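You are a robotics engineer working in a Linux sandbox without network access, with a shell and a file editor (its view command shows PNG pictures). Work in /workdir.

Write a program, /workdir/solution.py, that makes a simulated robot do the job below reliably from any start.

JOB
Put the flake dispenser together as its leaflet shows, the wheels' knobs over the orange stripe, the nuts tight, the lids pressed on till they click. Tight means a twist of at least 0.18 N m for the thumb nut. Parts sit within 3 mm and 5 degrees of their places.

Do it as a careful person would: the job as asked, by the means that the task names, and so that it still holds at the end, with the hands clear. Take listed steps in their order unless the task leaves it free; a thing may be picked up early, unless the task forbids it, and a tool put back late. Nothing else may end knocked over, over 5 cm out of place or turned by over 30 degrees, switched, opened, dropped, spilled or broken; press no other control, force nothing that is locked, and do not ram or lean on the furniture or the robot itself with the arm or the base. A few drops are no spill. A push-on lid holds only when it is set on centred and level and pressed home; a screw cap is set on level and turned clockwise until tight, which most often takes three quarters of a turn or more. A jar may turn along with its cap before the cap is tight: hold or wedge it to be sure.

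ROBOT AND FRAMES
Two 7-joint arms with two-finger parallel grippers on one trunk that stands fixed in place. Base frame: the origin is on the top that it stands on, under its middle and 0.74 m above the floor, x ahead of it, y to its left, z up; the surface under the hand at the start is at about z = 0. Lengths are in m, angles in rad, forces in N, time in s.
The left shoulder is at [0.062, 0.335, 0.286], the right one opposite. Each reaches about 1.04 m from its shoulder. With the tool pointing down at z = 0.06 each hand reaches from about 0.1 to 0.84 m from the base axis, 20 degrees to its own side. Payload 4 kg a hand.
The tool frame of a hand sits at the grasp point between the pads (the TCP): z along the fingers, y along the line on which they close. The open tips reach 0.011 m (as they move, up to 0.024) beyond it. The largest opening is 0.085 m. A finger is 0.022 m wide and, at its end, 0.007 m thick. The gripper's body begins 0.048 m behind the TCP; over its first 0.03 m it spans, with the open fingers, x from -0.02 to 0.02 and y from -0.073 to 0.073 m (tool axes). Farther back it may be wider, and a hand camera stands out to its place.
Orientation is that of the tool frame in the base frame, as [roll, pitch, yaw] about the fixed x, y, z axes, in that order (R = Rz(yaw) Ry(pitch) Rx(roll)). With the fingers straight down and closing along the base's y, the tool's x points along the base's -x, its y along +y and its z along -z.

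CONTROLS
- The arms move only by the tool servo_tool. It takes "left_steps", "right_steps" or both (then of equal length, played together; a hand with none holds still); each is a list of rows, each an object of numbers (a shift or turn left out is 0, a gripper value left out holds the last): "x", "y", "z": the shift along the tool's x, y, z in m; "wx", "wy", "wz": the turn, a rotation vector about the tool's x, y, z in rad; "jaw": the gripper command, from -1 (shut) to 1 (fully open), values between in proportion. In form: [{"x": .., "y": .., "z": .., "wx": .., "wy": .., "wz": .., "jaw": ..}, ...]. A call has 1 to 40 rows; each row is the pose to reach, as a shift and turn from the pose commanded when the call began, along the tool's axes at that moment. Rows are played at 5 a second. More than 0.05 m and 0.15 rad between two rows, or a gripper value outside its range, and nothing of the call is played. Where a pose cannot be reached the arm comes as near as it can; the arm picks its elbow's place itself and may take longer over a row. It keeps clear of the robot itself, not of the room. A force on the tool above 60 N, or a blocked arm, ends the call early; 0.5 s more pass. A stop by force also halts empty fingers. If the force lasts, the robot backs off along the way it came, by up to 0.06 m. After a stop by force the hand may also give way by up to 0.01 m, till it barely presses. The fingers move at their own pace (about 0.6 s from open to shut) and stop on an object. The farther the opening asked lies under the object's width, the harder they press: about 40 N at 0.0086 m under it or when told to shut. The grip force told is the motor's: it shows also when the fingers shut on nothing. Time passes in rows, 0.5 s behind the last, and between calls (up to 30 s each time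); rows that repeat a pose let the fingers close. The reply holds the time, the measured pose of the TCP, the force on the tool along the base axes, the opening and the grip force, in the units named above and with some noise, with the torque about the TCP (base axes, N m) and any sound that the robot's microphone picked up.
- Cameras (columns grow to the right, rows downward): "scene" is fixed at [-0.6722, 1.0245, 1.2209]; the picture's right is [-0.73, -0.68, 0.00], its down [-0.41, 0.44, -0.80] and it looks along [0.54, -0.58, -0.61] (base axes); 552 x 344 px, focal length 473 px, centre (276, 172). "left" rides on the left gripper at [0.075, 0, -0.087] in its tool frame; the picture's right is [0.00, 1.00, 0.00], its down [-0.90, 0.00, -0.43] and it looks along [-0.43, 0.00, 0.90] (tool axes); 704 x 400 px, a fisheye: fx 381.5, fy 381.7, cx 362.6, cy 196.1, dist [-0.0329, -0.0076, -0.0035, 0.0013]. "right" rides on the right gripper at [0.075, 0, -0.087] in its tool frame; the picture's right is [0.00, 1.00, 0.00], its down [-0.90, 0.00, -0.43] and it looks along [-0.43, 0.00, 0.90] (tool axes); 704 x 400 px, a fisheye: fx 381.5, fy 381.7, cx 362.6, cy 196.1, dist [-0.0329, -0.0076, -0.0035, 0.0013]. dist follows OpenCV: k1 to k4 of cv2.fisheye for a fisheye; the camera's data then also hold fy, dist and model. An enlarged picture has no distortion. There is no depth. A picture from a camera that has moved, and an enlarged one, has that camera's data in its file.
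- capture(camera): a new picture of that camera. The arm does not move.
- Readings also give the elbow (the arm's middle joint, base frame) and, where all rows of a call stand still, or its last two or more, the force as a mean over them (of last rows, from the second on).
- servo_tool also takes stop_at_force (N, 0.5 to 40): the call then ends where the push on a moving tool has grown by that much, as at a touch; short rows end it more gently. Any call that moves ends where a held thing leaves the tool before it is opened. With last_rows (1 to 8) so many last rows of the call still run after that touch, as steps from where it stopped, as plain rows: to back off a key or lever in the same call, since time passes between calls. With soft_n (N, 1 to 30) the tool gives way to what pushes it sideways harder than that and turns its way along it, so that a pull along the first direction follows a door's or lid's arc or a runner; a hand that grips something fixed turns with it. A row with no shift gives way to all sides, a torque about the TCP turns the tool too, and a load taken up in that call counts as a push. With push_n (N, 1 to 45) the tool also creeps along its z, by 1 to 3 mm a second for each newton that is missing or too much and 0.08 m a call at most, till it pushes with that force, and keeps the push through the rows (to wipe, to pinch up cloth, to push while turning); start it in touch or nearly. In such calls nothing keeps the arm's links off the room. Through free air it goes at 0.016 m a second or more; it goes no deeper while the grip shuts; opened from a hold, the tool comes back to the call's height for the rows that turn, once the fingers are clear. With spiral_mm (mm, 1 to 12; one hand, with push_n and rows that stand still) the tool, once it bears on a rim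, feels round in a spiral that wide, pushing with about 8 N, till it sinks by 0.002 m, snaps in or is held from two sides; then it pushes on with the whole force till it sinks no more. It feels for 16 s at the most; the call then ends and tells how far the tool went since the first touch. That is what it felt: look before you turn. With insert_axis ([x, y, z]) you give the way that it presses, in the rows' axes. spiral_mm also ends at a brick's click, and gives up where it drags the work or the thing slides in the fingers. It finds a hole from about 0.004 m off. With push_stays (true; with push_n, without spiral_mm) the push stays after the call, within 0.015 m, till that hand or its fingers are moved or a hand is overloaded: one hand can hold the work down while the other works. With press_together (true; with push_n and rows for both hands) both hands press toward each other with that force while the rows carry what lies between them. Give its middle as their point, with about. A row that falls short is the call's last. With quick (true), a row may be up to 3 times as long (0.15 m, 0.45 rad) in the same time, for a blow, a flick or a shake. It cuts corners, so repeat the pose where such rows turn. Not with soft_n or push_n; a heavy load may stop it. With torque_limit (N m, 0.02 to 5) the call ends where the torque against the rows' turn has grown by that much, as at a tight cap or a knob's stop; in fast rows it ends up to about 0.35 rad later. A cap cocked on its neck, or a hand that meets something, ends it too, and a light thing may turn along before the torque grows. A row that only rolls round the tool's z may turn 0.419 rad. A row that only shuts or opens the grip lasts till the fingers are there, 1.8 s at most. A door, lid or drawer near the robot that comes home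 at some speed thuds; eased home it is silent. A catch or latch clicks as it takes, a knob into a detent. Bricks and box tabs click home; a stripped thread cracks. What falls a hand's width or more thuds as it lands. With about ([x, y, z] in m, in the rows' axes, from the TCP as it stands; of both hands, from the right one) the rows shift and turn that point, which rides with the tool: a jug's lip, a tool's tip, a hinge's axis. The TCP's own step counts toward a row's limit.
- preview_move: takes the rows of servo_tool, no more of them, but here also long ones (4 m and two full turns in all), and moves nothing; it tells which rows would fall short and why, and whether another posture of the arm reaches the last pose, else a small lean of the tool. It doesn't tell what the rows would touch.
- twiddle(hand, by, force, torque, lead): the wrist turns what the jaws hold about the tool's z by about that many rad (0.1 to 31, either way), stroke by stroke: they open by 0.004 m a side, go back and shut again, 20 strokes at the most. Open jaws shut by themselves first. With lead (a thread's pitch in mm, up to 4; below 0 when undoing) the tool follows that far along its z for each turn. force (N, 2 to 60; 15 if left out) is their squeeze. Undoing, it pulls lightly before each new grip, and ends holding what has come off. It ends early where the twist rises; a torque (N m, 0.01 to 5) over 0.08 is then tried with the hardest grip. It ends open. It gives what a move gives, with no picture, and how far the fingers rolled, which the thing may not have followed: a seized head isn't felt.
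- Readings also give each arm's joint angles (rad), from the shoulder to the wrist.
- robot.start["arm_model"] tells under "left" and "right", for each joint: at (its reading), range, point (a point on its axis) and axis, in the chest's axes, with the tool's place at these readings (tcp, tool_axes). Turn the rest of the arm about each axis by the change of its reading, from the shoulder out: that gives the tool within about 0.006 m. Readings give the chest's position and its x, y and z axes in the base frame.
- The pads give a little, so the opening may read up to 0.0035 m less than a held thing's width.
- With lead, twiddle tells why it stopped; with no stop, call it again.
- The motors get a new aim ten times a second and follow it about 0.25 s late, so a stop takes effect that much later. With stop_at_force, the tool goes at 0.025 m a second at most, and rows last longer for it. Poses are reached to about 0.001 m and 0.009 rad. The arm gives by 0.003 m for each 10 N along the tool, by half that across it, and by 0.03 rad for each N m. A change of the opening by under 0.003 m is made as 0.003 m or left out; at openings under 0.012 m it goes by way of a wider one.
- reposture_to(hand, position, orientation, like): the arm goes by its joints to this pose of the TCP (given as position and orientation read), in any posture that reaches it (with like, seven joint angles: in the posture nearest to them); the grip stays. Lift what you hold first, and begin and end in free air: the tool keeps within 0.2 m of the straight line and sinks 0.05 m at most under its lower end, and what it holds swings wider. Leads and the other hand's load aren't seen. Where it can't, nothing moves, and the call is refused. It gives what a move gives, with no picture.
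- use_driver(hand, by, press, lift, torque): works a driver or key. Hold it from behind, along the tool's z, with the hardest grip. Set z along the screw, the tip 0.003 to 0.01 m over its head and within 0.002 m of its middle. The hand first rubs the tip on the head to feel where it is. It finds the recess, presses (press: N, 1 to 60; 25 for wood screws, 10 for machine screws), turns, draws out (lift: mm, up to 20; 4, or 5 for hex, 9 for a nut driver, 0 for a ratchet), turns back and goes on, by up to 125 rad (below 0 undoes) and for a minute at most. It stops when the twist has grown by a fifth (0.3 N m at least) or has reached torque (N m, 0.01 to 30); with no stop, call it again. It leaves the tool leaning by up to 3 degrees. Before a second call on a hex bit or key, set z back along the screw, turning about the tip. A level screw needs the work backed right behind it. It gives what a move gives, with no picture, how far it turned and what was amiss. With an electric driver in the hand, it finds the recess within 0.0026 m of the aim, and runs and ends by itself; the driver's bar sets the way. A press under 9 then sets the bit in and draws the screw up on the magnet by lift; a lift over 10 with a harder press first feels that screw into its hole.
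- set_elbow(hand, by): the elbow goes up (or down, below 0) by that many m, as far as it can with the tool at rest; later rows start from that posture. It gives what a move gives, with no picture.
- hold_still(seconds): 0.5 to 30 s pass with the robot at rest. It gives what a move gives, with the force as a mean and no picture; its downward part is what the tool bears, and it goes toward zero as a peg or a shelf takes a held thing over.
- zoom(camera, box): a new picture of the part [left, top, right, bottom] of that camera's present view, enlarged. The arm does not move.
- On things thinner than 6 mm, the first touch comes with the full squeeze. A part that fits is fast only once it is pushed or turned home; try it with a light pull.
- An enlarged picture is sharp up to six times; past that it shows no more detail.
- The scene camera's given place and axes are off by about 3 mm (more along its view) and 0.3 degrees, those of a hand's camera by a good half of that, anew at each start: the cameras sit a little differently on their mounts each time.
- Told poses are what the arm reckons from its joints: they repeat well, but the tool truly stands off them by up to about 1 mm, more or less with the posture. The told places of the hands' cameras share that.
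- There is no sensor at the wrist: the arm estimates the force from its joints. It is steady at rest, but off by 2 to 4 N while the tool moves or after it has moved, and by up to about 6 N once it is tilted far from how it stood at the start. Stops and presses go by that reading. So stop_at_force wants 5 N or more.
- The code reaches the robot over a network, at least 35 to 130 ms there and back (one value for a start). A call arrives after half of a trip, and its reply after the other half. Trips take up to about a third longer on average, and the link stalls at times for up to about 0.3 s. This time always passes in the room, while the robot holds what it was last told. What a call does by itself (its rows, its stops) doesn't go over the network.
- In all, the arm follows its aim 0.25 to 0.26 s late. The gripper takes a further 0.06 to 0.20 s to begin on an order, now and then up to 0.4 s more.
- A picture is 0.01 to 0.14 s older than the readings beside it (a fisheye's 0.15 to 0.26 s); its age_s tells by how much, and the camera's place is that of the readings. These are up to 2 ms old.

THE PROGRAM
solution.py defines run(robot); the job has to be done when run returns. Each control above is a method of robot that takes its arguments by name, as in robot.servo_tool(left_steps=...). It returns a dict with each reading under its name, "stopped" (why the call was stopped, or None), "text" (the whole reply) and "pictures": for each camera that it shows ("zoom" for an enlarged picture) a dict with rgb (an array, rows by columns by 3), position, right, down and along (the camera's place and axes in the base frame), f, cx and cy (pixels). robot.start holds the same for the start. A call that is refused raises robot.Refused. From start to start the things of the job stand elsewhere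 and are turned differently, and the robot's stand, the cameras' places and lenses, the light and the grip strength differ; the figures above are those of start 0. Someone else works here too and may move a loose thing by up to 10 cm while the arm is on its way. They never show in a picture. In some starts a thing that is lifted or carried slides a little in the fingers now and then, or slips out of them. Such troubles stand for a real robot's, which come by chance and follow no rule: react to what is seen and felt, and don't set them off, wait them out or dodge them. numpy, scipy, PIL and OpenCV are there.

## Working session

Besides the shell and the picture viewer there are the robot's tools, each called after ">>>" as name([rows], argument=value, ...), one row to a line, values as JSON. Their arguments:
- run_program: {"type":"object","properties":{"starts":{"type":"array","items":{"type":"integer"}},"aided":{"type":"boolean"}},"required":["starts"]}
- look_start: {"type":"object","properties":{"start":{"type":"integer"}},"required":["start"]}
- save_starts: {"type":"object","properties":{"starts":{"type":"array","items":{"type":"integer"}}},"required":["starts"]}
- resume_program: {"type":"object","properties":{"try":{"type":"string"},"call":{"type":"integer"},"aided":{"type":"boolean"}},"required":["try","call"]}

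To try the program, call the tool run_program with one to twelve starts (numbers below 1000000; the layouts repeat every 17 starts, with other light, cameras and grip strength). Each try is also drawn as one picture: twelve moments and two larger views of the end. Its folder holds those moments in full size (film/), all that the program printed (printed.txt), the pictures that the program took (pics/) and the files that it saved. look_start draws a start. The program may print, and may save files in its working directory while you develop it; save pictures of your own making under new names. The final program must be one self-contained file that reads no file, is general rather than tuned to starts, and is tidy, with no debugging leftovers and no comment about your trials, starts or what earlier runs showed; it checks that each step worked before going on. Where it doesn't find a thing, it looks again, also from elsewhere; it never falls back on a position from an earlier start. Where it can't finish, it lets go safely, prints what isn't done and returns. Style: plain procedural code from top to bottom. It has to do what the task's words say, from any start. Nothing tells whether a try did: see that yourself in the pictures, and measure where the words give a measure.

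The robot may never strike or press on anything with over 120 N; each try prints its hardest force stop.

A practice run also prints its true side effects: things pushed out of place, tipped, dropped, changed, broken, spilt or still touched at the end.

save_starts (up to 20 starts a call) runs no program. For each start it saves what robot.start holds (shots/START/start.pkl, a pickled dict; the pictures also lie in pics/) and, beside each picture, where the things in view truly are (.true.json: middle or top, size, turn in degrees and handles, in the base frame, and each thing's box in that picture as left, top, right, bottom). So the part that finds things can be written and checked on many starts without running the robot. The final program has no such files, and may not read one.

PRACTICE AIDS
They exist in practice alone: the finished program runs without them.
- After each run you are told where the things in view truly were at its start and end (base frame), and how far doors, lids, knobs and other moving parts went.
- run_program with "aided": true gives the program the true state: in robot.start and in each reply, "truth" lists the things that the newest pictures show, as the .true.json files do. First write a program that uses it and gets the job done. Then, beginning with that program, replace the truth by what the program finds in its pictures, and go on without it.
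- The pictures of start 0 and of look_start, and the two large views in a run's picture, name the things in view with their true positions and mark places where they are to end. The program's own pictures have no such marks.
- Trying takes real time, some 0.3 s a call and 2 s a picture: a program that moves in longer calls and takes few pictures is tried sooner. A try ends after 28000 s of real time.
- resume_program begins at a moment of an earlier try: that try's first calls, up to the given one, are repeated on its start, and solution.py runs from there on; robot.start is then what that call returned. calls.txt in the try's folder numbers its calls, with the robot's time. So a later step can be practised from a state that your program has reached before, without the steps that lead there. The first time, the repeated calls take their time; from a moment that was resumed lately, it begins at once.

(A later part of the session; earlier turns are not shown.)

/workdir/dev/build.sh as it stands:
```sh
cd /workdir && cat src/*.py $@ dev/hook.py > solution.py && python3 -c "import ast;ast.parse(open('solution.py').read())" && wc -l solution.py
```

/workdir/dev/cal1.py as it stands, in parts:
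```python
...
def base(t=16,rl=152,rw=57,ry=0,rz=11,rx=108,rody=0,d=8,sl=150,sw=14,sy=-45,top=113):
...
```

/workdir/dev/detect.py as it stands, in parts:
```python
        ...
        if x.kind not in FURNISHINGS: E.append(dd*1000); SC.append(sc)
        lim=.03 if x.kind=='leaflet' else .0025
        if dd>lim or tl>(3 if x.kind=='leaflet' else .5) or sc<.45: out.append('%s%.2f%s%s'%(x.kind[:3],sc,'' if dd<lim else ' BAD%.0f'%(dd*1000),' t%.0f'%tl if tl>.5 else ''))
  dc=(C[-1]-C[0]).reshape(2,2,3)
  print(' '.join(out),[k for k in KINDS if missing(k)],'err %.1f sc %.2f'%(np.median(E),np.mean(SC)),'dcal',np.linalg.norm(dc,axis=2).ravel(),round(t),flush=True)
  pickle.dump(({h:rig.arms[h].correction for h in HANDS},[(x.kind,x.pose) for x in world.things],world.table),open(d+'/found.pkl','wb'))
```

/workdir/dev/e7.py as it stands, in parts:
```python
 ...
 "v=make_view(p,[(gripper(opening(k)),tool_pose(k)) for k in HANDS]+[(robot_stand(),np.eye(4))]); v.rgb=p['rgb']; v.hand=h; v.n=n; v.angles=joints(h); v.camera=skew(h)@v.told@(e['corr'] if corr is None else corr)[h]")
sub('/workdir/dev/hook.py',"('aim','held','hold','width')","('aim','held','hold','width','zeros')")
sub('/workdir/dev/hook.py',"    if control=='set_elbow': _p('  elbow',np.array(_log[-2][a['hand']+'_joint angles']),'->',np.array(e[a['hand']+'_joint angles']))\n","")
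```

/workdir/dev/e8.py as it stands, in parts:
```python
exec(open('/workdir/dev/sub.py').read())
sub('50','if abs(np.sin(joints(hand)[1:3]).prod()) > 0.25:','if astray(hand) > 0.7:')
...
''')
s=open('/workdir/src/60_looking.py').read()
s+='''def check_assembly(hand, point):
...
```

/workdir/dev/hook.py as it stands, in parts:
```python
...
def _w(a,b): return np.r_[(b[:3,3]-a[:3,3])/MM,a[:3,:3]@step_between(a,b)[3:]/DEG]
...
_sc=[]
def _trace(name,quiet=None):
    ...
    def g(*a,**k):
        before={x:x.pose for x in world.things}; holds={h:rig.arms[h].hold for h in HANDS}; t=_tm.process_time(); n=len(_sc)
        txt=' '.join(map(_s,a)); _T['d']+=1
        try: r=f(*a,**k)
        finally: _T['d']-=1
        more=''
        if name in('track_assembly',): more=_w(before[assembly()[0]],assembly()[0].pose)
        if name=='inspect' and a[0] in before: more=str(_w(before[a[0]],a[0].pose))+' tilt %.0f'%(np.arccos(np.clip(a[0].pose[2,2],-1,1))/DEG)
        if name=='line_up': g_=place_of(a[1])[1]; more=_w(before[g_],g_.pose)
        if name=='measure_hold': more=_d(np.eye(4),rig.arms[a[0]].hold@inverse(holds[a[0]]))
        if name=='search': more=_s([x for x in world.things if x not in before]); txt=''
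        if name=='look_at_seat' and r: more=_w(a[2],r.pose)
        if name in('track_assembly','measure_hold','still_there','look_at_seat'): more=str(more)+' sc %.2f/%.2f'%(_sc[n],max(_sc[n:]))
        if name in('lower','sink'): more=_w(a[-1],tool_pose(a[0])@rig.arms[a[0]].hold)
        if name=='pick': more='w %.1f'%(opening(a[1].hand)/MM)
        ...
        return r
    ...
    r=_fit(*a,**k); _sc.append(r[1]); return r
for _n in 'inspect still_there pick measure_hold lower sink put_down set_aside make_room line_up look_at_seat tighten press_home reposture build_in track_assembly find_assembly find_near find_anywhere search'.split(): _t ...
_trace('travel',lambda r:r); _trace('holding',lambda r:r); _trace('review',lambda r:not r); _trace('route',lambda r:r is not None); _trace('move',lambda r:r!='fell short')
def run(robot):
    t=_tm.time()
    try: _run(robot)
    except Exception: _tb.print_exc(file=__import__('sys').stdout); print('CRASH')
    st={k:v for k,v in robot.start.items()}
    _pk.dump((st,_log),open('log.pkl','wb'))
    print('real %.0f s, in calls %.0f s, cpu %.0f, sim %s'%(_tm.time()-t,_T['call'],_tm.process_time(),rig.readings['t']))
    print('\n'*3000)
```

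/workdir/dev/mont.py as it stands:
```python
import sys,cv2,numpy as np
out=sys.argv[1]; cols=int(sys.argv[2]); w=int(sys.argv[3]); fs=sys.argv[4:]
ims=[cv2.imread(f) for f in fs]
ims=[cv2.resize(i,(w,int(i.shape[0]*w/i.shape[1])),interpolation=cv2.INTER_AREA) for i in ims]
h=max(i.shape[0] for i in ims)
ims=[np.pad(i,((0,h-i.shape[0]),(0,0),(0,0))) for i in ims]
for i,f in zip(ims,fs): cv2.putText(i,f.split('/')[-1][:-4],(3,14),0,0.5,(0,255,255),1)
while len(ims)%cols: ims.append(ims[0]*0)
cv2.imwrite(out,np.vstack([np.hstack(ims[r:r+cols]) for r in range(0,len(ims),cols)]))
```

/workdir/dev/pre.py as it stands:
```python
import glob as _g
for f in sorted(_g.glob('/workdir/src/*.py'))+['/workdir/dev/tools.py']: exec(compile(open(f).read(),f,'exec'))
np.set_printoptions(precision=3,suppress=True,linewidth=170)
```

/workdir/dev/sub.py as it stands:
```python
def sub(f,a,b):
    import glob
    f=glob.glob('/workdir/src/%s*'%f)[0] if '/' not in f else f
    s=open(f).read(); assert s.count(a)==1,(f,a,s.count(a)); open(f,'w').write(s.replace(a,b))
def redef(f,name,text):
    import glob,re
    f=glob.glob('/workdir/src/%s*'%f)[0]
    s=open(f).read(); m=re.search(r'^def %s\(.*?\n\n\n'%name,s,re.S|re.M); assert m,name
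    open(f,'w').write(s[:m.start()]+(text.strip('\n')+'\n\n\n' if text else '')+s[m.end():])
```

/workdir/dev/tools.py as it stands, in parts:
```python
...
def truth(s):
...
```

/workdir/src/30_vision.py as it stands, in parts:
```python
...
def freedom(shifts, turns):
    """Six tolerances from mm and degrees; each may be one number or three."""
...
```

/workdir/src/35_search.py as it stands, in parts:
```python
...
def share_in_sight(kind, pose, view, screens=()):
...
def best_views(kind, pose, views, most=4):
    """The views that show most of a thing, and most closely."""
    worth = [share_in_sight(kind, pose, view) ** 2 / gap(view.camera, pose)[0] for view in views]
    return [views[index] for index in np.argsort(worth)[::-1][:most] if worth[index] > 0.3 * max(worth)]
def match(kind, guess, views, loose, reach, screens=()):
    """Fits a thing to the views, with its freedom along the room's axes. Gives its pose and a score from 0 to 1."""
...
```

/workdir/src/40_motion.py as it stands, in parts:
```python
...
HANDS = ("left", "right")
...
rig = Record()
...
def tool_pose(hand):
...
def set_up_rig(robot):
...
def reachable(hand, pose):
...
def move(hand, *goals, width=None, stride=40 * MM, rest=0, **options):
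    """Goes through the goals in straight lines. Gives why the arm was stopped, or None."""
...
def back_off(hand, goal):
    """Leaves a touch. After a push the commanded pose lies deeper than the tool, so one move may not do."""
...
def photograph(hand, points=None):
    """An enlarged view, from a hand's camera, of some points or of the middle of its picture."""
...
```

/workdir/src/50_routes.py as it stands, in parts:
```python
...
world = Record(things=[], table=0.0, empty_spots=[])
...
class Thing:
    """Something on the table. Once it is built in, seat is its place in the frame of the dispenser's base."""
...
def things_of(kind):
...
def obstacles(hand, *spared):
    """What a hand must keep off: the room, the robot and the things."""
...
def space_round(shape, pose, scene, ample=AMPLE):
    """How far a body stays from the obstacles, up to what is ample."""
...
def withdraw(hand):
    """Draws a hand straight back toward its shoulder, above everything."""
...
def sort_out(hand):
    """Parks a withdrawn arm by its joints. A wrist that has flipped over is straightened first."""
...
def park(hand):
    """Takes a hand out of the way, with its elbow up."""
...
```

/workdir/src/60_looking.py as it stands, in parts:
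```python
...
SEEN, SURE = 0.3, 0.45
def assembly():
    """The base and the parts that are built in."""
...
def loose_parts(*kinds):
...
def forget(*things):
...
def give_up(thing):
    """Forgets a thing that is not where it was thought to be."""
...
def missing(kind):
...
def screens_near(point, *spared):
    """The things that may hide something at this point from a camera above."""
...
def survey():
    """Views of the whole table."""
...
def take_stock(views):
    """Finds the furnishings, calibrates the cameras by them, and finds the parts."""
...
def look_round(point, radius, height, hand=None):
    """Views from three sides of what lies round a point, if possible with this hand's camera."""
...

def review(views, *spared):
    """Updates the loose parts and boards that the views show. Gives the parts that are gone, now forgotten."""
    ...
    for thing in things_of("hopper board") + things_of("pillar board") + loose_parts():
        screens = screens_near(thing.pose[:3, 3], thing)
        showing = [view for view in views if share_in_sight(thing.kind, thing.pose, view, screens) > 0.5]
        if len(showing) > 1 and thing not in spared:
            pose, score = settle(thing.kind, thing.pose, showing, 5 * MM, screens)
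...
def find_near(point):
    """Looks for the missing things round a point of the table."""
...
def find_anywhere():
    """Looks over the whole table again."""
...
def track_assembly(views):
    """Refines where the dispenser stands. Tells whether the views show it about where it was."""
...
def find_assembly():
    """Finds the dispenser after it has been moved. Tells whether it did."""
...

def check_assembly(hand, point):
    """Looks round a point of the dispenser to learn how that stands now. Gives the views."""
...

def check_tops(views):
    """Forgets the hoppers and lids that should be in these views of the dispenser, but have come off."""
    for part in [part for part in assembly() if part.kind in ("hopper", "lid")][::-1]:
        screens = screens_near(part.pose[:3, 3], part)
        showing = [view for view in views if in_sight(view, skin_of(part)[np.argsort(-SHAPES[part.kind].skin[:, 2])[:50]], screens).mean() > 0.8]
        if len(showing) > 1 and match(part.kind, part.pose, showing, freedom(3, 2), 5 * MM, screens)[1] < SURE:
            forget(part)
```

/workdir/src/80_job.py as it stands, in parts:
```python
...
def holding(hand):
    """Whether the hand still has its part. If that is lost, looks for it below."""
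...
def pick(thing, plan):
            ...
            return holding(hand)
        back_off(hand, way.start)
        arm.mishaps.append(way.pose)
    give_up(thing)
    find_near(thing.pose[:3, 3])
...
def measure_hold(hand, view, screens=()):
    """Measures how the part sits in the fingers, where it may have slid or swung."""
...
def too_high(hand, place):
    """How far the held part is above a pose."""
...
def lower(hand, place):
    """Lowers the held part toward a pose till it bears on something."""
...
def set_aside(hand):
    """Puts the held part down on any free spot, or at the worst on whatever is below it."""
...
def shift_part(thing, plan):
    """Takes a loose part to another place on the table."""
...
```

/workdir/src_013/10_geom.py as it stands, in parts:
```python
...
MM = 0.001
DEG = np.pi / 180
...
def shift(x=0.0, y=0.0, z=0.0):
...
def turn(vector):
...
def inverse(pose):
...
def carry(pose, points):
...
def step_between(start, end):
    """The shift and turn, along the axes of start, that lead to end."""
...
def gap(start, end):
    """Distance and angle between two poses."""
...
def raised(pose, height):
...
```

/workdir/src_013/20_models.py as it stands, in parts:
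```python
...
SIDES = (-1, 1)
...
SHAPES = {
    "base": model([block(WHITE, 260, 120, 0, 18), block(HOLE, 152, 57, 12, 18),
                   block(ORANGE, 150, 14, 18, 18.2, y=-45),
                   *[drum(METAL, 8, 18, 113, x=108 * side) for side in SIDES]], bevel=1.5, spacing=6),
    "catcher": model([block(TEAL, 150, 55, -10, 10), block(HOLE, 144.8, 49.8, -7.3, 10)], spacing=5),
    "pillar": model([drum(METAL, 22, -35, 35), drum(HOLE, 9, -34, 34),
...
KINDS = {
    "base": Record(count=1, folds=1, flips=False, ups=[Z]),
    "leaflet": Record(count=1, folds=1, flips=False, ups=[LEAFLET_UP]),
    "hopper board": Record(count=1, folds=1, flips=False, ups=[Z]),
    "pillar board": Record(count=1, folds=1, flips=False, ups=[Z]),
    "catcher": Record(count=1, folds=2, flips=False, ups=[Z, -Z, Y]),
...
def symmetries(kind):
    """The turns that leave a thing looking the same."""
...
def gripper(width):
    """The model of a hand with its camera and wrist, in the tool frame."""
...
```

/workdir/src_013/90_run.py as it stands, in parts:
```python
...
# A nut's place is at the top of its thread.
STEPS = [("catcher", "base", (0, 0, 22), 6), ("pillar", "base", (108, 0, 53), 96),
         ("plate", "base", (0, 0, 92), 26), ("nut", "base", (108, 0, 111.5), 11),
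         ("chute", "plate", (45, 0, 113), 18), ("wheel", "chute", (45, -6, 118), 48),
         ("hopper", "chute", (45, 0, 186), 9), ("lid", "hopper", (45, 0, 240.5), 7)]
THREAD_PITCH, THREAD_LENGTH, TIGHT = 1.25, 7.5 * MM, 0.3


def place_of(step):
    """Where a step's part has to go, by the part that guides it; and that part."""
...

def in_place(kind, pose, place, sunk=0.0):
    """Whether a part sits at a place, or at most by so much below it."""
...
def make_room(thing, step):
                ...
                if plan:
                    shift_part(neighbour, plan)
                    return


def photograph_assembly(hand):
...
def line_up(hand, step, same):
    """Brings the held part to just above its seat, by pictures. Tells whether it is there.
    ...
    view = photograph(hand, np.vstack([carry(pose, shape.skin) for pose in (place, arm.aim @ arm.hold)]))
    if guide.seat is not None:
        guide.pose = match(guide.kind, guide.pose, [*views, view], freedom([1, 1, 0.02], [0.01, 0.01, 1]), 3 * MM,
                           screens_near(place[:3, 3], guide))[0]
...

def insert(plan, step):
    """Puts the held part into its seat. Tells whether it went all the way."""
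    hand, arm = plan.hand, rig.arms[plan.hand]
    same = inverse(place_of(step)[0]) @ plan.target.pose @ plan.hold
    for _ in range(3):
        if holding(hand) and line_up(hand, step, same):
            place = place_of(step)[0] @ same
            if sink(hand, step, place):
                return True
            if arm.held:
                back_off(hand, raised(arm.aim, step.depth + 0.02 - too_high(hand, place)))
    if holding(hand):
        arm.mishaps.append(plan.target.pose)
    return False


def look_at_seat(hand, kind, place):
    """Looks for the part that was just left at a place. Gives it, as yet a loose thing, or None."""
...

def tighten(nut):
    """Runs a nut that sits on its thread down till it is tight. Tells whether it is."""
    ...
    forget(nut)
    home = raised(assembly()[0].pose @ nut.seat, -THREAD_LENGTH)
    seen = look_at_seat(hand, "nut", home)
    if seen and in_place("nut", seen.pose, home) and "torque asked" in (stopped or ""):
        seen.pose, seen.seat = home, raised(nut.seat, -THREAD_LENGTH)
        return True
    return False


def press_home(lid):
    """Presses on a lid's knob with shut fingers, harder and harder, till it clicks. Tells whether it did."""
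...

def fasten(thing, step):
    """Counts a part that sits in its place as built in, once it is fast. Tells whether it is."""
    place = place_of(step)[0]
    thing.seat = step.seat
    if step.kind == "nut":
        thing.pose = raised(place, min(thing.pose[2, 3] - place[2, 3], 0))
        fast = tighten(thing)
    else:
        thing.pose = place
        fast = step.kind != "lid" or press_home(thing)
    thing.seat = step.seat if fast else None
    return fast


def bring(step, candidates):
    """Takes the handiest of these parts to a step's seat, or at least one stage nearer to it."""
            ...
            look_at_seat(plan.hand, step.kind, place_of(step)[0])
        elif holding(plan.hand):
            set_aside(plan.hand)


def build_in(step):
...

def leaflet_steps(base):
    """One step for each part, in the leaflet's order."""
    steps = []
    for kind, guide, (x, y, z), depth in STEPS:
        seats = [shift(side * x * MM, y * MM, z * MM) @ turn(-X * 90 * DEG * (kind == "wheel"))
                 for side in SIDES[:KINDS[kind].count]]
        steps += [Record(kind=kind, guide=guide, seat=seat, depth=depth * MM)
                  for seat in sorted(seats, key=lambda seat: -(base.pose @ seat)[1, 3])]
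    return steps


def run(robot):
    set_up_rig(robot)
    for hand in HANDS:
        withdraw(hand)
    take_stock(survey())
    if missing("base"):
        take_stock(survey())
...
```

```bash
cd /workdir && cat > dev/e9.py <<'E'
exec(open('/workdir/dev/sub.py').read())
sub('80','''        back_off(hand, way.start)
        arm.mishaps.append(way.pose)
''','''        back_off(hand, way.start)
    arm.mishaps.append(way.pose)
''')
redef('60','check_tops','''
def check_tops(views):
    """Forgets the hoppers and lids that these views should show uppermost on the dispenser, but do not."""
    for part in assembly()[::-1]:
        covered = any(gap(raised(part.pose, 0.06), lid.pose)[0] < 0.04 for lid in things_of("lid"))
        if part.kind in ("hopper", "lid") and not covered:
            showing, screens = views_showing(part, views)
            if len(showing) > 1 and match(part.kind, part.pose, showing, freedom(3, 2), 5 * MM, screens)[1] < SURE:
                forget(part)
''')
sub('60','''        screens = screens_near(thing.pose[:3, 3], thing)
        showing = [view for view in views if share_in_sight(thing.kind, thing.pose, view, screens) > 0.5]
''','''        showing, screens = views_showing(thing, views)
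''')
sub('60','''def review(views, *spared):''','''def views_showing(thing, views):
    """The views in which most of a thing should be seen, and the things that may hide the rest."""
    screens = screens_near(thing.pose[:3, 3], thing)
    return [view for view in views if share_in_sight(thing.kind, thing.pose, view, screens) > 0.5], screens


def review(views, *spared):''')
redef('60','check_assembly','')
s=open('/workdir/src/60_looking.py').read()
s+='''def look_at_assembly(hand, point):
    """Looks round a point of the dispenser to learn how that stands now. Gives the views, or none if it is lost."""
    views = look_round(point, 0.15, min(0.22, world.table + 0.42 - point[2]), hand)
    return views if track_assembly(views) or find_assembly() else []


'''
open('/workdir/src/60_looking.py','w').write(s)

sub('90','''THREAD_PITCH, THREAD_LENGTH, TIGHT = 1.25, 7.5 * MM, 0.3
''','''# Half the length, half the width and the underside, in mm, of the shallow parts that go in corner first.
PLUGS = {"catcher": (75, 27.5, -10), "lid": (26, 26, -14)}
THREAD_PITCH, THREAD_LENGTH, TIGHT = 1.25, 7.5 * MM, 0.3
MOST_TRIES = 12
''')
redef('90','in_place','''
def in_place(kind, pose, place):
    """Whether a part is down in its seat; a nut, whether it is anywhere on its thread."""
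    aside, above = np.linalg.norm((pose - place)[:2, 3]), (pose - place)[2, 3]
    if kind == "nut":
        return aside < 6 * MM and -THREAD_LENGTH - 4 * MM < above < 4 * MM
    turns = [step_between(place @ same, pose)[3:6 if KINDS[kind].folds else 5] for same in symmetries(kind)]
    return aside < 4 * MM and abs(above) < 1.8 * MM and np.linalg.norm(turns, axis=1).min() < 4 * DEG
''')
sub('90','''    if guide.seat is not None:
        guide.pose''','''    track_assembly([*views, view])
    if guide.seat is not None:
        guide.pose''')
redef('90','sink','''
def dip_in(hand, step, place):
    """Dips one corner of the held part into its seat, slides it against the walls there and levels it.

    Tells whether nothing was in the way.
    """
    arm, scene, ways = rig.arms[hand], obstacles(hand), []
    half_x, half_y, underside = np.array(PLUGS[step.kind]) * MM
    for x, y in product(SIDES, SIDES):
        corner = shift(x * half_x, y * half_y, underside)
        slope = 2.5 * MM * np.array([-y / half_y, x / half_x, 0])
        ways.append([place @ shift(x * out * MM, y * out * MM, step.depth + rise * MM)
                     @ corner @ turn(lean * slope) @ inverse(arm.hold @ corner)
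                     for out, rise, lean in ((-2.5, 5, 1), (-2.5, -3, 1), (1.5, -3, 1), (1.5, -3, 0), (0, -3, 0))])
    way = max(ways, key=lambda way: space_round(gripper(arm.width), way[2], scene) - (not reachable(hand, way[2])))
    return not any(move(hand, pose, stride=3 * MM, stop_at_force=10) for pose in way)


def sink(hand, step, place):
    """Lowers the held part into its seat, feeling for it where it meets a rim. Tells whether it got there."""
    arm, tolerance = rig.arms[hand], min(2.8 * MM, step.depth / 4)
    if step.kind not in PLUGS or dip_in(hand, step, place):
        lower(hand, place)
        for spiral in [{}] if step.kind in PLUGS else [{}, {"spiral_mm": 4}]:
            if tolerance < too_high(hand, place) < step.depth + 5 * MM and not arm.slipped:
                move(hand, arm.aim, rest=3, push_n=10, insert_axis=(-arm.aim[2, :3]).tolist(), **spiral)
    if not holding(hand):
        return False
    view = photograph(hand, carry(arm.aim @ arm.hold, SHAPES[step.kind].skin))
    measure_hold(hand, view, screens_near(place[:3, 3]))
    level = gap(tool_pose(hand) @ arm.hold, place)[1] < 4.5 * DEG
    return rig.clicked or level and -3.2 * MM < too_high(hand, place) < tolerance
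''')
redef('90','insert','''
def insert(plan, step):
    """Puts the held part into its seat. Tells whether it went all the way."""
    hand, arm = plan.hand, rig.arms[plan.hand]
    place, guide = place_of(step)
    same = inverse(place) @ plan.target.pose @ plan.hold
    for _ in range(3):
        if holding(hand) and guide in world.things and line_up(hand, step, same):
            place = place_of(step)[0] @ same
            if sink(hand, step, place):
                return True
            if arm.held:
                back_off(hand, raised(arm.aim, step.depth + 0.02 - too_high(hand, place)))
    if holding(hand):
        arm.mishaps.append(plan.target.pose)
    return False
''')
redef('90','look_at_seat','''
def look_at_seat(hand, step, sunk=0.0):
    """Looks for the part that was just left in its seat, or so far below. Gives it, as yet a loose thing, or None."""
    views = look_at_assembly(hand, place_of(step)[0][:3, 3])
    place = raised(place_of(step)[0], -sunk)
    screens = screens_near(place[:3, 3])
    near, far = (match(step.kind, place, views, freedom(*loose), reach * MM, screens)
                 for *loose, reach in ((1.5, 1, 3), (8, 10, 8)))
    pose, score = far if far[1] > near[1] + 0.03 else near
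    part = Thing(step.kind, pose) if score > SEEN else None
    world.things += [part] if part else []
    check_tops(views)
    if any(map(missing, KINDS)) and not part:
        find_near(place[:3, 3])
    return part
''')
sub('90','def tighten(nut):','def tighten(nut, step):')
sub('90','''    home = raised(assembly()[0].pose @ nut.seat, -THREAD_LENGTH)
    seen = look_at_seat(hand, "nut", home)
    if seen and in_place("nut", seen.pose, home) and "torque asked" in (stopped or ""):
        seen.pose, seen.seat = home, raised(nut.seat, -THREAD_LENGTH)
        return True
    return False
''','''    seen = look_at_seat(hand, step, THREAD_LENGTH)
    home = raised(place_of(step)[0], -THREAD_LENGTH)
    if seen and gap(seen.pose, home)[0] < 3 * MM and "torque asked" in (stopped or ""):
        seen.pose, seen.seat = home, step.seat
''')
E
python3 dev/e9.py; sed -n '/^def stand_over/,$p' src/90_run.py | head -5
```

```text
def stand_over(part, rise, width, roll):
    """Brings a hand, fingers down, to where their tips are by rise above a part's middle.

    The wrist's roll is chosen near the one given. Gives the hand, or None if neither gets there.
    """
```

```bash
cd /workdir && grep -h look_at_seat runs/013_*/printed.txt | sed -e 's/.*look_at_seat [a-z]* \([a-z]*\) .*-> \(.\).*sc \(....\)\/\(....\).*/\1 \4\2/' | sort | awk '{if($1!=k){printf "\n%s",$1;k=$1;c=0}; if(c++<12) printf " %s",$2}'; cat > dev/e10.py <<'E'
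exec(open('/workdir/dev/sub.py').read())
f='/workdir/src/90_run.py'; s=open(f).read().replace('place_of(step)[0]','place_of(step)'); open(f,'w').write(s)
redef('90','place_of','''
def built(step):
    """The part that a step has built in, or None."""
    return step and next((thing for thing in world.things if np.array_equal(thing.seat, step.seat)), None)


def place_of(step):
    """Where a step's part has to go, by the part that guides it or else by the base."""
    guide = built(step.guide)
    return (guide.pose @ inverse(guide.seat) if guide else assembly()[0].pose) @ step.seat
''')
sub('90','''STEPS = [("catcher", "base", (0, 0, 22), 6), ("pillar", "base", (108, 0, 53), 96),
         ("plate", "base", (0, 0, 92), 26), ("nut", "base", (108, 0, 111.5), 11),''','''STEPS = [("catcher", None, (0, 0, 22), 6), ("pillar", None, (108, 0, 53), 96),
         ("plate", None, (0, 0, 92), 26), ("nut", None, (108, 0, 111.5), 11),''')
sub('90','''    place, guide = place_of(step)
    top =''','''    place, guide = place_of(step), built(step.guide)
    top =''')
sub('90','''    place, guide = place_of(step)
    same = inverse(place) @''','''    same = inverse(place_of(step)) @''')
sub('90',' and guide in world.things and line_up',' and line_up')
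redef('90','look_at_seat','''
def look_at_seat(hand, step, sunk=0.0):
    """Looks for the part that was just left in its seat, or so far below. Gives it, as yet a loose thing, or None."""
    views = look_at_assembly(hand, place_of(step)[:3, 3])
    place, part = raised(place_of(step), -sunk), None
    near, far = (match(step.kind, place, views, freedom(*loose), reach * MM, screens_near(place[:3, 3]))
                 for *loose, reach in ((1.5, 1, 3), (8, 10, 8)))
    pose, score = far if far[1] > near[1] + 0.03 else near
    if missing(step.kind) and score > SEEN:
        part = Thing(step.kind, pose)
        world.things.append(part)
    check_tops(views)
    if missing(step.kind) and not part:
        find_near(place[:3, 3])
    return part
''')
sub('90','''    if seen and gap(seen.pose, home)[0] < 3 * MM and "torque asked" in (stopped or ""):
        seen.pose, seen.seat = home, step.seat
''','''    if seen and gap(seen.pose, home)[0] < 3 * MM and "torque asked" in (stopped or ""):
        seen.pose, seen.seat = home, step.seat
    return bool(built(step))
''')
redef('90','fasten','''
def fasten(thing, step):
    """Counts a part that sits in its place as built in, once it is fast."""
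    place = place_of(step)
    thing.seat = step.seat
    if step.kind == "nut":
        thing.pose = raised(place, np.clip(thing.pose[2, 3] - place[2, 3], -THREAD_LENGTH, 0))
        fast = tighten(thing, step)
    else:
        thing.pose = place
        fast = step.kind != "lid" or press_home(thing)
    thing.seat, rig.clicked = step.seat if fast else None, False
''')
sub('90','''            look_at_seat(plan.hand, step.kind, place_of(step))
        elif holding(plan.hand):
            set_aside(plan.hand)
''','''        elif holding(plan.hand):
            set_aside(plan.hand)
        look_at_seat(plan.hand, step)
''')
sub('90','''                    shift_part(neighbour, plan)
                    return
''','''                    shift_part(neighbour, plan)
                    return
    give_up(thing)
''')
redef('90','build_in','''
def work_on(step):
    """Takes a step of the leaflet one stage further."""
    if not loose_parts(step.kind):
        find_anywhere()
    at_seat = [thing for thing in loose_parts(step.kind) if gap(thing.pose, place_of(step))[0] < 0.04]
    if at_seat and (rig.clicked or in_place(step.kind, at_seat[0].pose, place_of(step))):
        fasten(at_seat[0], step)
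    elif loose_parts(step.kind):
        bring(step, at_seat or loose_parts(step.kind))
''')
redef('90','leaflet_steps','''
def leaflet_steps(base):
    """One step for each part, in the leaflet's order."""
    steps = []
    for kind, guide_kind, (x, y, z), depth in STEPS:
        seats = [shift(side * x * MM, y * MM, z * MM) @ turn(-X * 90 * DEG * (kind == "wheel"))
                 for side in SIDES[:KINDS[kind].count]]
        for seat in sorted(seats, key=lambda seat: -(base.pose @ seat)[1, 3]):
            guide = min([step for step in steps if step.kind == guide_kind],
                        key=lambda step: gap(step.seat, seat)[0], default=None)
            steps.append(Record(kind=kind, guide=guide, seat=seat, depth=depth * MM, tries=0))
    return steps


def undone(steps):
    return [step for step in steps if not built(step)]
''')
s=open(f).read(); s=s[:s.index('def run(robot)')]+'''def run(robot):
    set_up_rig(robot)
    for hand in HANDS:
        withdraw(hand)
        sort_out(hand)
    take_stock(survey())
    if missing("base"):
        take_stock(survey())
    if missing("base"):
        print("Nothing is done: the dispenser's base was not found.")
        return
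    steps = leaflet_steps(things_of("base")[0])
    while undone(steps) and undone(steps)[0].tries < MOST_TRIES:
        step = undone(steps)[0]
        step.tries += 1
        work_on(step)
    for hand in HANDS:
        park(hand)
    if undone(steps):
        print("Not done:", ", ".join(step.kind for step in undone(steps)))
'''
open(f,'w').write(s)
h='/workdir/dev/hook.py'
sub(h,"if name=='line_up': g_=place_of(a[1])[1]; more=_w(before[g_],g_.pose)","if name=='line_up': g_=built(a[1].guide) or assembly()[0]; more=_w(before[g_],g_.pose)")
sub(h,"if name=='look_at_seat' and r: more=_w(a[2],r.pose)","if name=='look_at_seat' and r: more=_w(raised(place_of(a[1]),-(a[2] if len(a)>2 else 0)),r.pose)\n        if name=='still_there': more=_w(before[a[0]],a[0].pose)[:3]\n        if name=='check_tops': r=[x for x in before if x not in world.things]; more=np.round(_sc[n:],2).tolist()\n        if name=='look_at_seat': n=_sc2[0]\n        if name=='look_at_assembly': _sc2[:]=[len(_sc)]")
sub(h,"_sc=[]\n","_sc=[]; _sc2=[0]\n")
sub(h,"max(_sc[n:]))","max(_sc[n:n+(2 if name=='look_at_seat' else 99)]))")
sub(h,"if name in('lower','sink')","if name in('lower','sink','dip_in')")
sub(h,"reposture build_in","reposture fasten dip_in give_up")
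sub(h,"_trace('travel',lambda r:r);","_trace('travel',lambda r:r); _trace('look_at_assembly',lambda r:r);")
E
python3 dev/e10.py; diff <(sed -n '/^def withdraw/,/^def park/p' src_013/50_routes.py) /dev/null | head -30; cat /tmp/d1.txt /tmp/d2.txt
```

```text
catcher 0.64c 0.73c 0.74c 0.75c 0.76c 0.78c 0.80c 0.81c 0.81c 0.82c 0.83c 0.83c
chute 0.73c 0.76c 0.77c 0.77c 0.77c 0.78c 0.79c 0.79c 0.79c 0.79c 0.81c 0.81c
hopper 0.61h 0.63h 0.65h 0.65h 0.67h 0.68h 0.71h 0.71h 0.71h 0.71h 0.72h 0.72h
lid 0.80N 0.80l 0.81N 0.81l 0.83N 0.84l 0.85l 0.86l 0.87l 0.89N 0.89l
nut 0.81n 0.82n 0.83n 0.83n 0.84n 0.84n 0.84n 0.85n 0.86n 0.87n 0.87n 0.88n
pillar 0.68p 0.71p 0.72p 0.72p 0.73p 0.78p 0.79p 0.79p 0.79p 0.79p 0.79p 0.80p
plate 0.68p 0.78p 0.81p 0.81p 0.82p 0.84p 0.84p 0.84p 0.85p 0.86p
wheel 0.65w 0.65w 0.66w 0.67w 0.67w 0.68w 0.69w 0.69w 0.70w 0.70w 0.70w 0.73w1,10d0
< def withdraw(hand):
<     """Draws a hand straight back toward its shoulder, above everything, and parks it. Tells whether it did."""
<     arm = rig.arms[hand]
<     high = raised(arm.aim, arm.parking[2, 3] - arm.aim[2, 3])
<     outward = (high[:3, 3] - arm.shoulder) * [1, 1, 0]
<     move(hand, high, shift(*0.26 * unit(outward) - outward) @ high)
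<     return reposture(hand, arm.parking)
< 
< 
< def park(hand):
102 lea0.24 pil0.39 BAD36 [] err 0.9 sc 0.75 dcal [0. 0. 0. 0.] 78
103 lea0.24 [] err 1.0 sc 0.78 dcal [0. 0. 0. 0.] 78
104 lea0.32 BAD35 [] err 1.4 sc 0.76 dcal [0. 0. 0. 0.] 83
110 lea0.08 hop0.54 BAD4 t7 [] err 1.2 sc 0.79 dcal [0. 0. 0. 0.] 83
112 lea0.35 t1 nut0.88 t37 [] err 1.5 sc 0.79 dcal [0. 0. 0. 0.] 83
113 whe0.79 t12 nut0.83 t14 ['leaflet'] err 0.7 sc 0.81 dcal [0. 0. 0. 0.] 82
```

```bash
cd /workdir && pkill -f detect.py; python3 - <<'E'
exec(open('/workdir/dev/sub.py').read())
sub('90','if missing(step.kind) and score > SEEN:','if missing(step.kind) and score > SURE:')
sub('/workdir/dev/hook.py',"_trace('look_at_assembly',lambda r:r);","_trace('look_at_assembly',lambda r:r); _trace('check_tops',lambda r:not any(x.kind=='hopper' for x in assembly()+r));")
E
export OMP_NUM_THREADS=1 OPENBLAS_NUM_THREADS=1; for s in 113 104; do (python3 dev/cands.py 013s$s leaflet > /tmp/c$s.txt; python3 -c "
exec(open('dev/pre.py').read())
print([(t['centre'],t.get('turn')) for t in truth($s) if t['kind']=='leaflet'])" >> /tmp/c$s.txt) & done; wait; cat /tmp/c113.txt /tmp/c104.txt; python3 dev/mont.py v/a.png 6 230 $(ls runs/013_start113/pics/*_zoom.png | head -18)
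```

```text
18 views; table -0.005222545384219827 [('base', [236.0, 130.0, -5.0]), ('leaflet', [558.0, 146.0, 134.0]), ('hopper board', [328.0, -253.0, -5.0]), ('pillar board', [294.0, 379.0, -6.0])]
[560. 163. 136.] [-0.82 -0.07  0.57] 0.71 0.71 mis 1000.0 True 1
[562. 142. 129.] [-0.82 -0.06  0.57] 0.59 0.59 mis 1000.0 True 1
[([0.564, 0.164, 0.127], None)]
18 views; table -0.0059573515969621755 [('base', [336.0, 8.0, -6.0]), ('leaflet', [613.0, 16.0, 138.0]), ('hopper board', [358.0, -293.0, -6.0]), ('pillar board', [355.0, 320.0, -7.0])]
[618. -15. 133.] [-0.82 -0.    0.57] 0.60 0.60 mis 1000.0 True 2
[618.   2. 133.] [-0.82 -0.    0.58] 0.59 0.59 mis 1000.0 True 2
[([0.622, 0.019, 0.126], None)]
```

View /workdir/v/a.png

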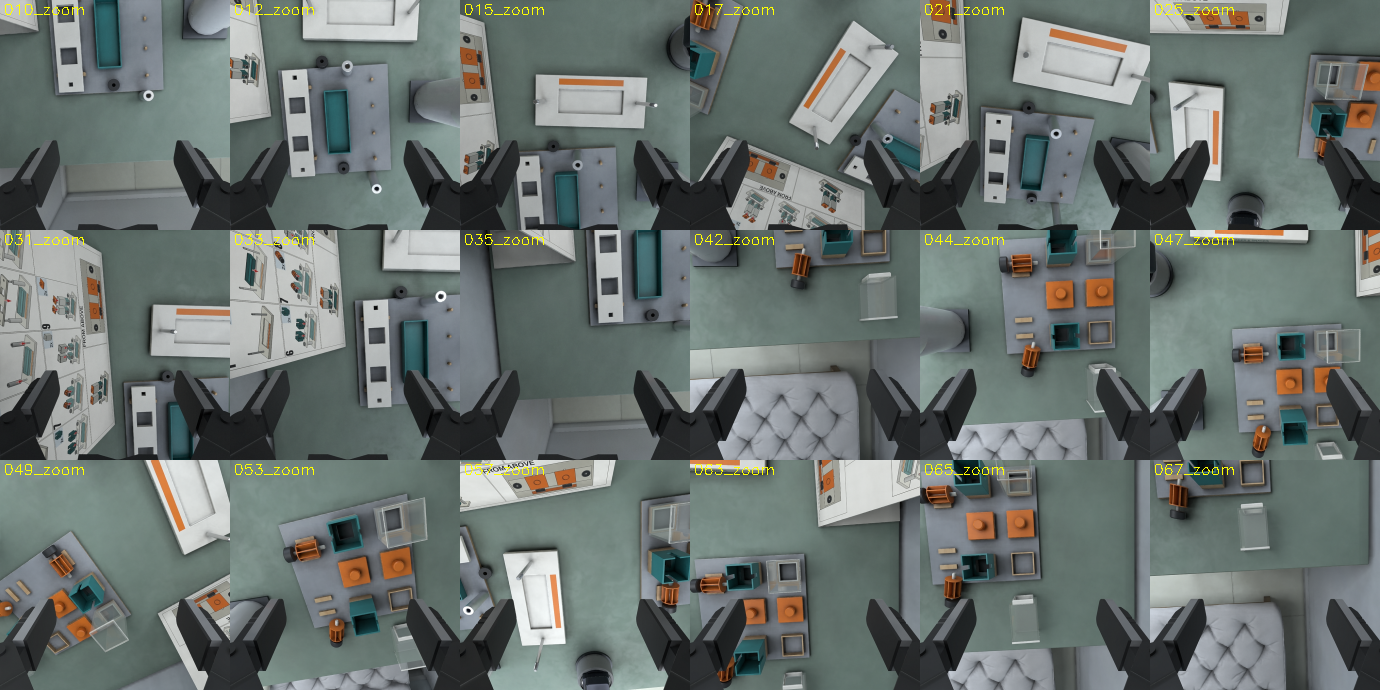

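```bash
cd /workdir && python3 - <<'E'
exec(open('/workdir/dev/sub.py').read())
sub('35','''    """The views that show most of a thing, and most closely."""
''','''    """The views that show most of a thing, and most closely. Of the leaflet, each shows only a piece."""
    if kind == "leaflet":
        return views
''')
sub('/workdir/dev/detect.py',"""'dcal',np.linalg.norm(dc,axis=2).ravel(),""","")
sub('/workdir/dev/detect.py',"lim=.03 if","lim=.014 if")
sub('/workdir/dev/detect.py',"or sc<.45:","or sc<.45 and x.kind!='leaflet':")
E
export OMP_NUM_THREADS=1 OPENBLAS_NUM_THREADS=1; python3 dev/detect.py 102 103 104 106 107 108 > /tmp/d1.txt 2>&1 &  python3 dev/detect.py 110 112 113 114 117 0 > /tmp/d2.txt 2>&1; wait; cat /tmp/d1.txt /tmp/d2.txt
```

```text
102 [] err 0.8 sc 0.78 102
103 [] err 1.0 sc 0.78 86
104 lea0.51 BAD14 t1 [] err 1.4 sc 0.76 88
106 [] err 0.9 sc 0.80 83
107 [] err 1.1 sc 0.78 84
108 [] err 1.1 sc 0.83 87
110 hop0.54 BAD4 t7 [] err 1.2 sc 0.79 88
112 nut0.88 t37 [] err 1.5 sc 0.79 88
113 whe0.79 t12 nut0.83 t14 [] err 0.7 sc 0.81 90
114 [] err 0.9 sc 0.79 86
117 lea0.28 BAD15 t1 [] err 1.0 sc 0.78 87
0 [] err 0.8 sc 0.80 88
```

```bash
cd /workdir && sed -i 's/place_of(step)\[0\]/place_of(step)/' dev/plantest.py && export OMP_NUM_THREADS=1 OPENBLAS_NUM_THREADS=1; python3 dev/plantest.py runs/013_start{102,103,104,106,107,108} > /tmp/d1.txt 2>&1 &  python3 dev/plantest.py runs/013_start{110,112,113,114,117} > /tmp/d2.txt 2>&1; wait; cat /tmp/d1.txt /tmp/d2.txt; python3 -m pyflakes --version; sh dev/build.sh
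```

```text
runs/013_start102|cat l9|pil r21 t45/45|pil DET l27 t30/60 r4|pla l4|nut r6|nut r6|chu r4|chu r4|whe l8|whe l9 t15/0|hop r4|hop r4|lid r5|lid r5 19
runs/013_start103|cat l9|pil l4|pil l5|pla l4|nut l5|nut r5|chu r4|chu r4|whe r17 t30/0|whe DET l7 r6|hop r4|hop r4|lid r5|lid r5 12
runs/013_start104|cat l13|pil l4|pil l4|pla l4|nut r6|nut l8 t15/15|chu r4|chu r4|whe l7|whe l8|hop r4|hop r4|lid r5|lid r5 3
runs/013_start106|cat l10|pil l4|pil l4|pla l4|nut r6|nut r6|chu r4|chu DET r19 t30/60 l4|whe r7|whe r8 t15/0|hop r4|hop r4|lid r5|lid r5 3
runs/013_start107|cat r9|pil r5|pil l6 t15/15|pla l4|nut r6|nut l8 t15/15|chu r4|chu DET l8 t15/15 DET l16 t30/60 l5|whe r8 t15/0|whe l11 t15/0|hop r4|hop r4|lid r5|lid r5 5
runs/013_start108|cat r9|pil l4|pil l4|pla l4|nut l5|nut l9 t15/15|chu DET r16 t30/60 r5|chu DET r8 DET l15 t30/60 r4|whe l7|whe l11 t15/0|hop r4|hop r19 t45/45|lid r5|lid r5 6
runs/013_start110|cat r8|pil l4|pil l4|pla l4|nut r5|nut r5|chu r4|chu r5|whe DET r13 t30/30 l7|whe DET l7 l6|hop r4|hop r4 t7/0|lid r5|lid r8 t15/15 18
runs/013_start112|cat r9|pil r4|pil r5|pla r4|nut r5|nut l13 t24/30|chu r4|chu r6 t15/15|whe r13 t15/33|whe DET r12 t33/30 l8|hop r4|hop r4|lid r5|lid r8 t15/15 12
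runs/013_start113|cat r14|pil r5|pil l6 t15/15|pla l4|nut l8 t15/15|nut l9 t14/0|chu r4|chu r5|whe l8|whe r10 t19/0|hop r4|hop DET r15 t30/60 r4|lid r5|lid l5 4
runs/013_start114|cat DET r10 t15/15 r8|pil r6|pil l7 t15/15|pla l4|nut r6|nut l8 t15/15|chu r5|chu DET r9 DET r17 t15/75 r4|whe r8 t15/0|whe l10 t15/0|hop r4|hop r4|lid r5|lid l5 8
runs/013_start117|cat l8|pil l4|pil DET r19 t30/60 r5|pla l4|nut r5|nut r7|chu r4|chu r4|whe l8|whe l10 t15/0|hop r4|hop DET r16 t15/75 r4|lid r5|lid l6 8
2038 solution.py
python3.13: No module named pyflakes
```

```bash
cd /workdir && cat > dev/lint.py <<'E'
import glob,ast,builtins,symtable,re
src=''.join(open(f).read() for f in sorted(glob.glob('/workdir/src/*.py')))
top=symtable.symtable(src,'s','exec'); defined={s.get_name() for s in top.get_symbols() if s.is_assigned() or s.is_imported() or s.is_namespace()}; used=set()
def walk(t):
    for s in t.get_symbols():
        if s.is_global() and s.is_referenced():
            used.add(s.get_name())
            if s.get_name() not in defined and not hasattr(builtins,s.get_name()): print('undefined',s.get_name(),t.get_name())
        if t is not top and s.is_local() and not s.is_referenced() and s.get_name()!='_' and not any(s.get_name() in c.get_identifiers() for c in t.get_children()): print('unused local',s.get_name(),t.get_name())
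    for c in t.get_children(): walk(c)
walk(top)
print('unused',[n for n in defined-used if len(re.findall(r'\b%s\b'%n,src))<2]); print('long',[i+1 for i,l in enumerate(src.split('\n')) if len(l)>120])
E
python3 dev/lint.py | grep -v 'local \.0'; cp -r src src_014
```

```text
unused local spacing surface_points
unused local folds symmetries
unused local picture camera_pose
unused local screens wood_agreement
unused local points wood_agreement
unused local pose best_views
unused local middle settle_closely
unused local jaw move
unused local kind Thing
unused local pose Thing
unused local seat Thing
unused local kind things_of
unused local spared obstacles
unused local kinds loose_parts
unused local things forget
unused local point screens_near
unused local spared screens_near
unused local back camera_slopes
unused local facing look_round
unused local around look_round
unused local doubt plan_transfer
unused local tilt plan_transfer
unused local region free_spots
unused local shape resting_poses
unused local scene line_up
unused local place dip_in
unused local corner dip_in
unused local slope dip_in
unused local roll tighten
unused local guide_kind leaflet_steps
unused local x leaflet_steps
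unused local y leaflet_steps
unused local z leaflet_steps
unused ['run']
long [632, 952]
```

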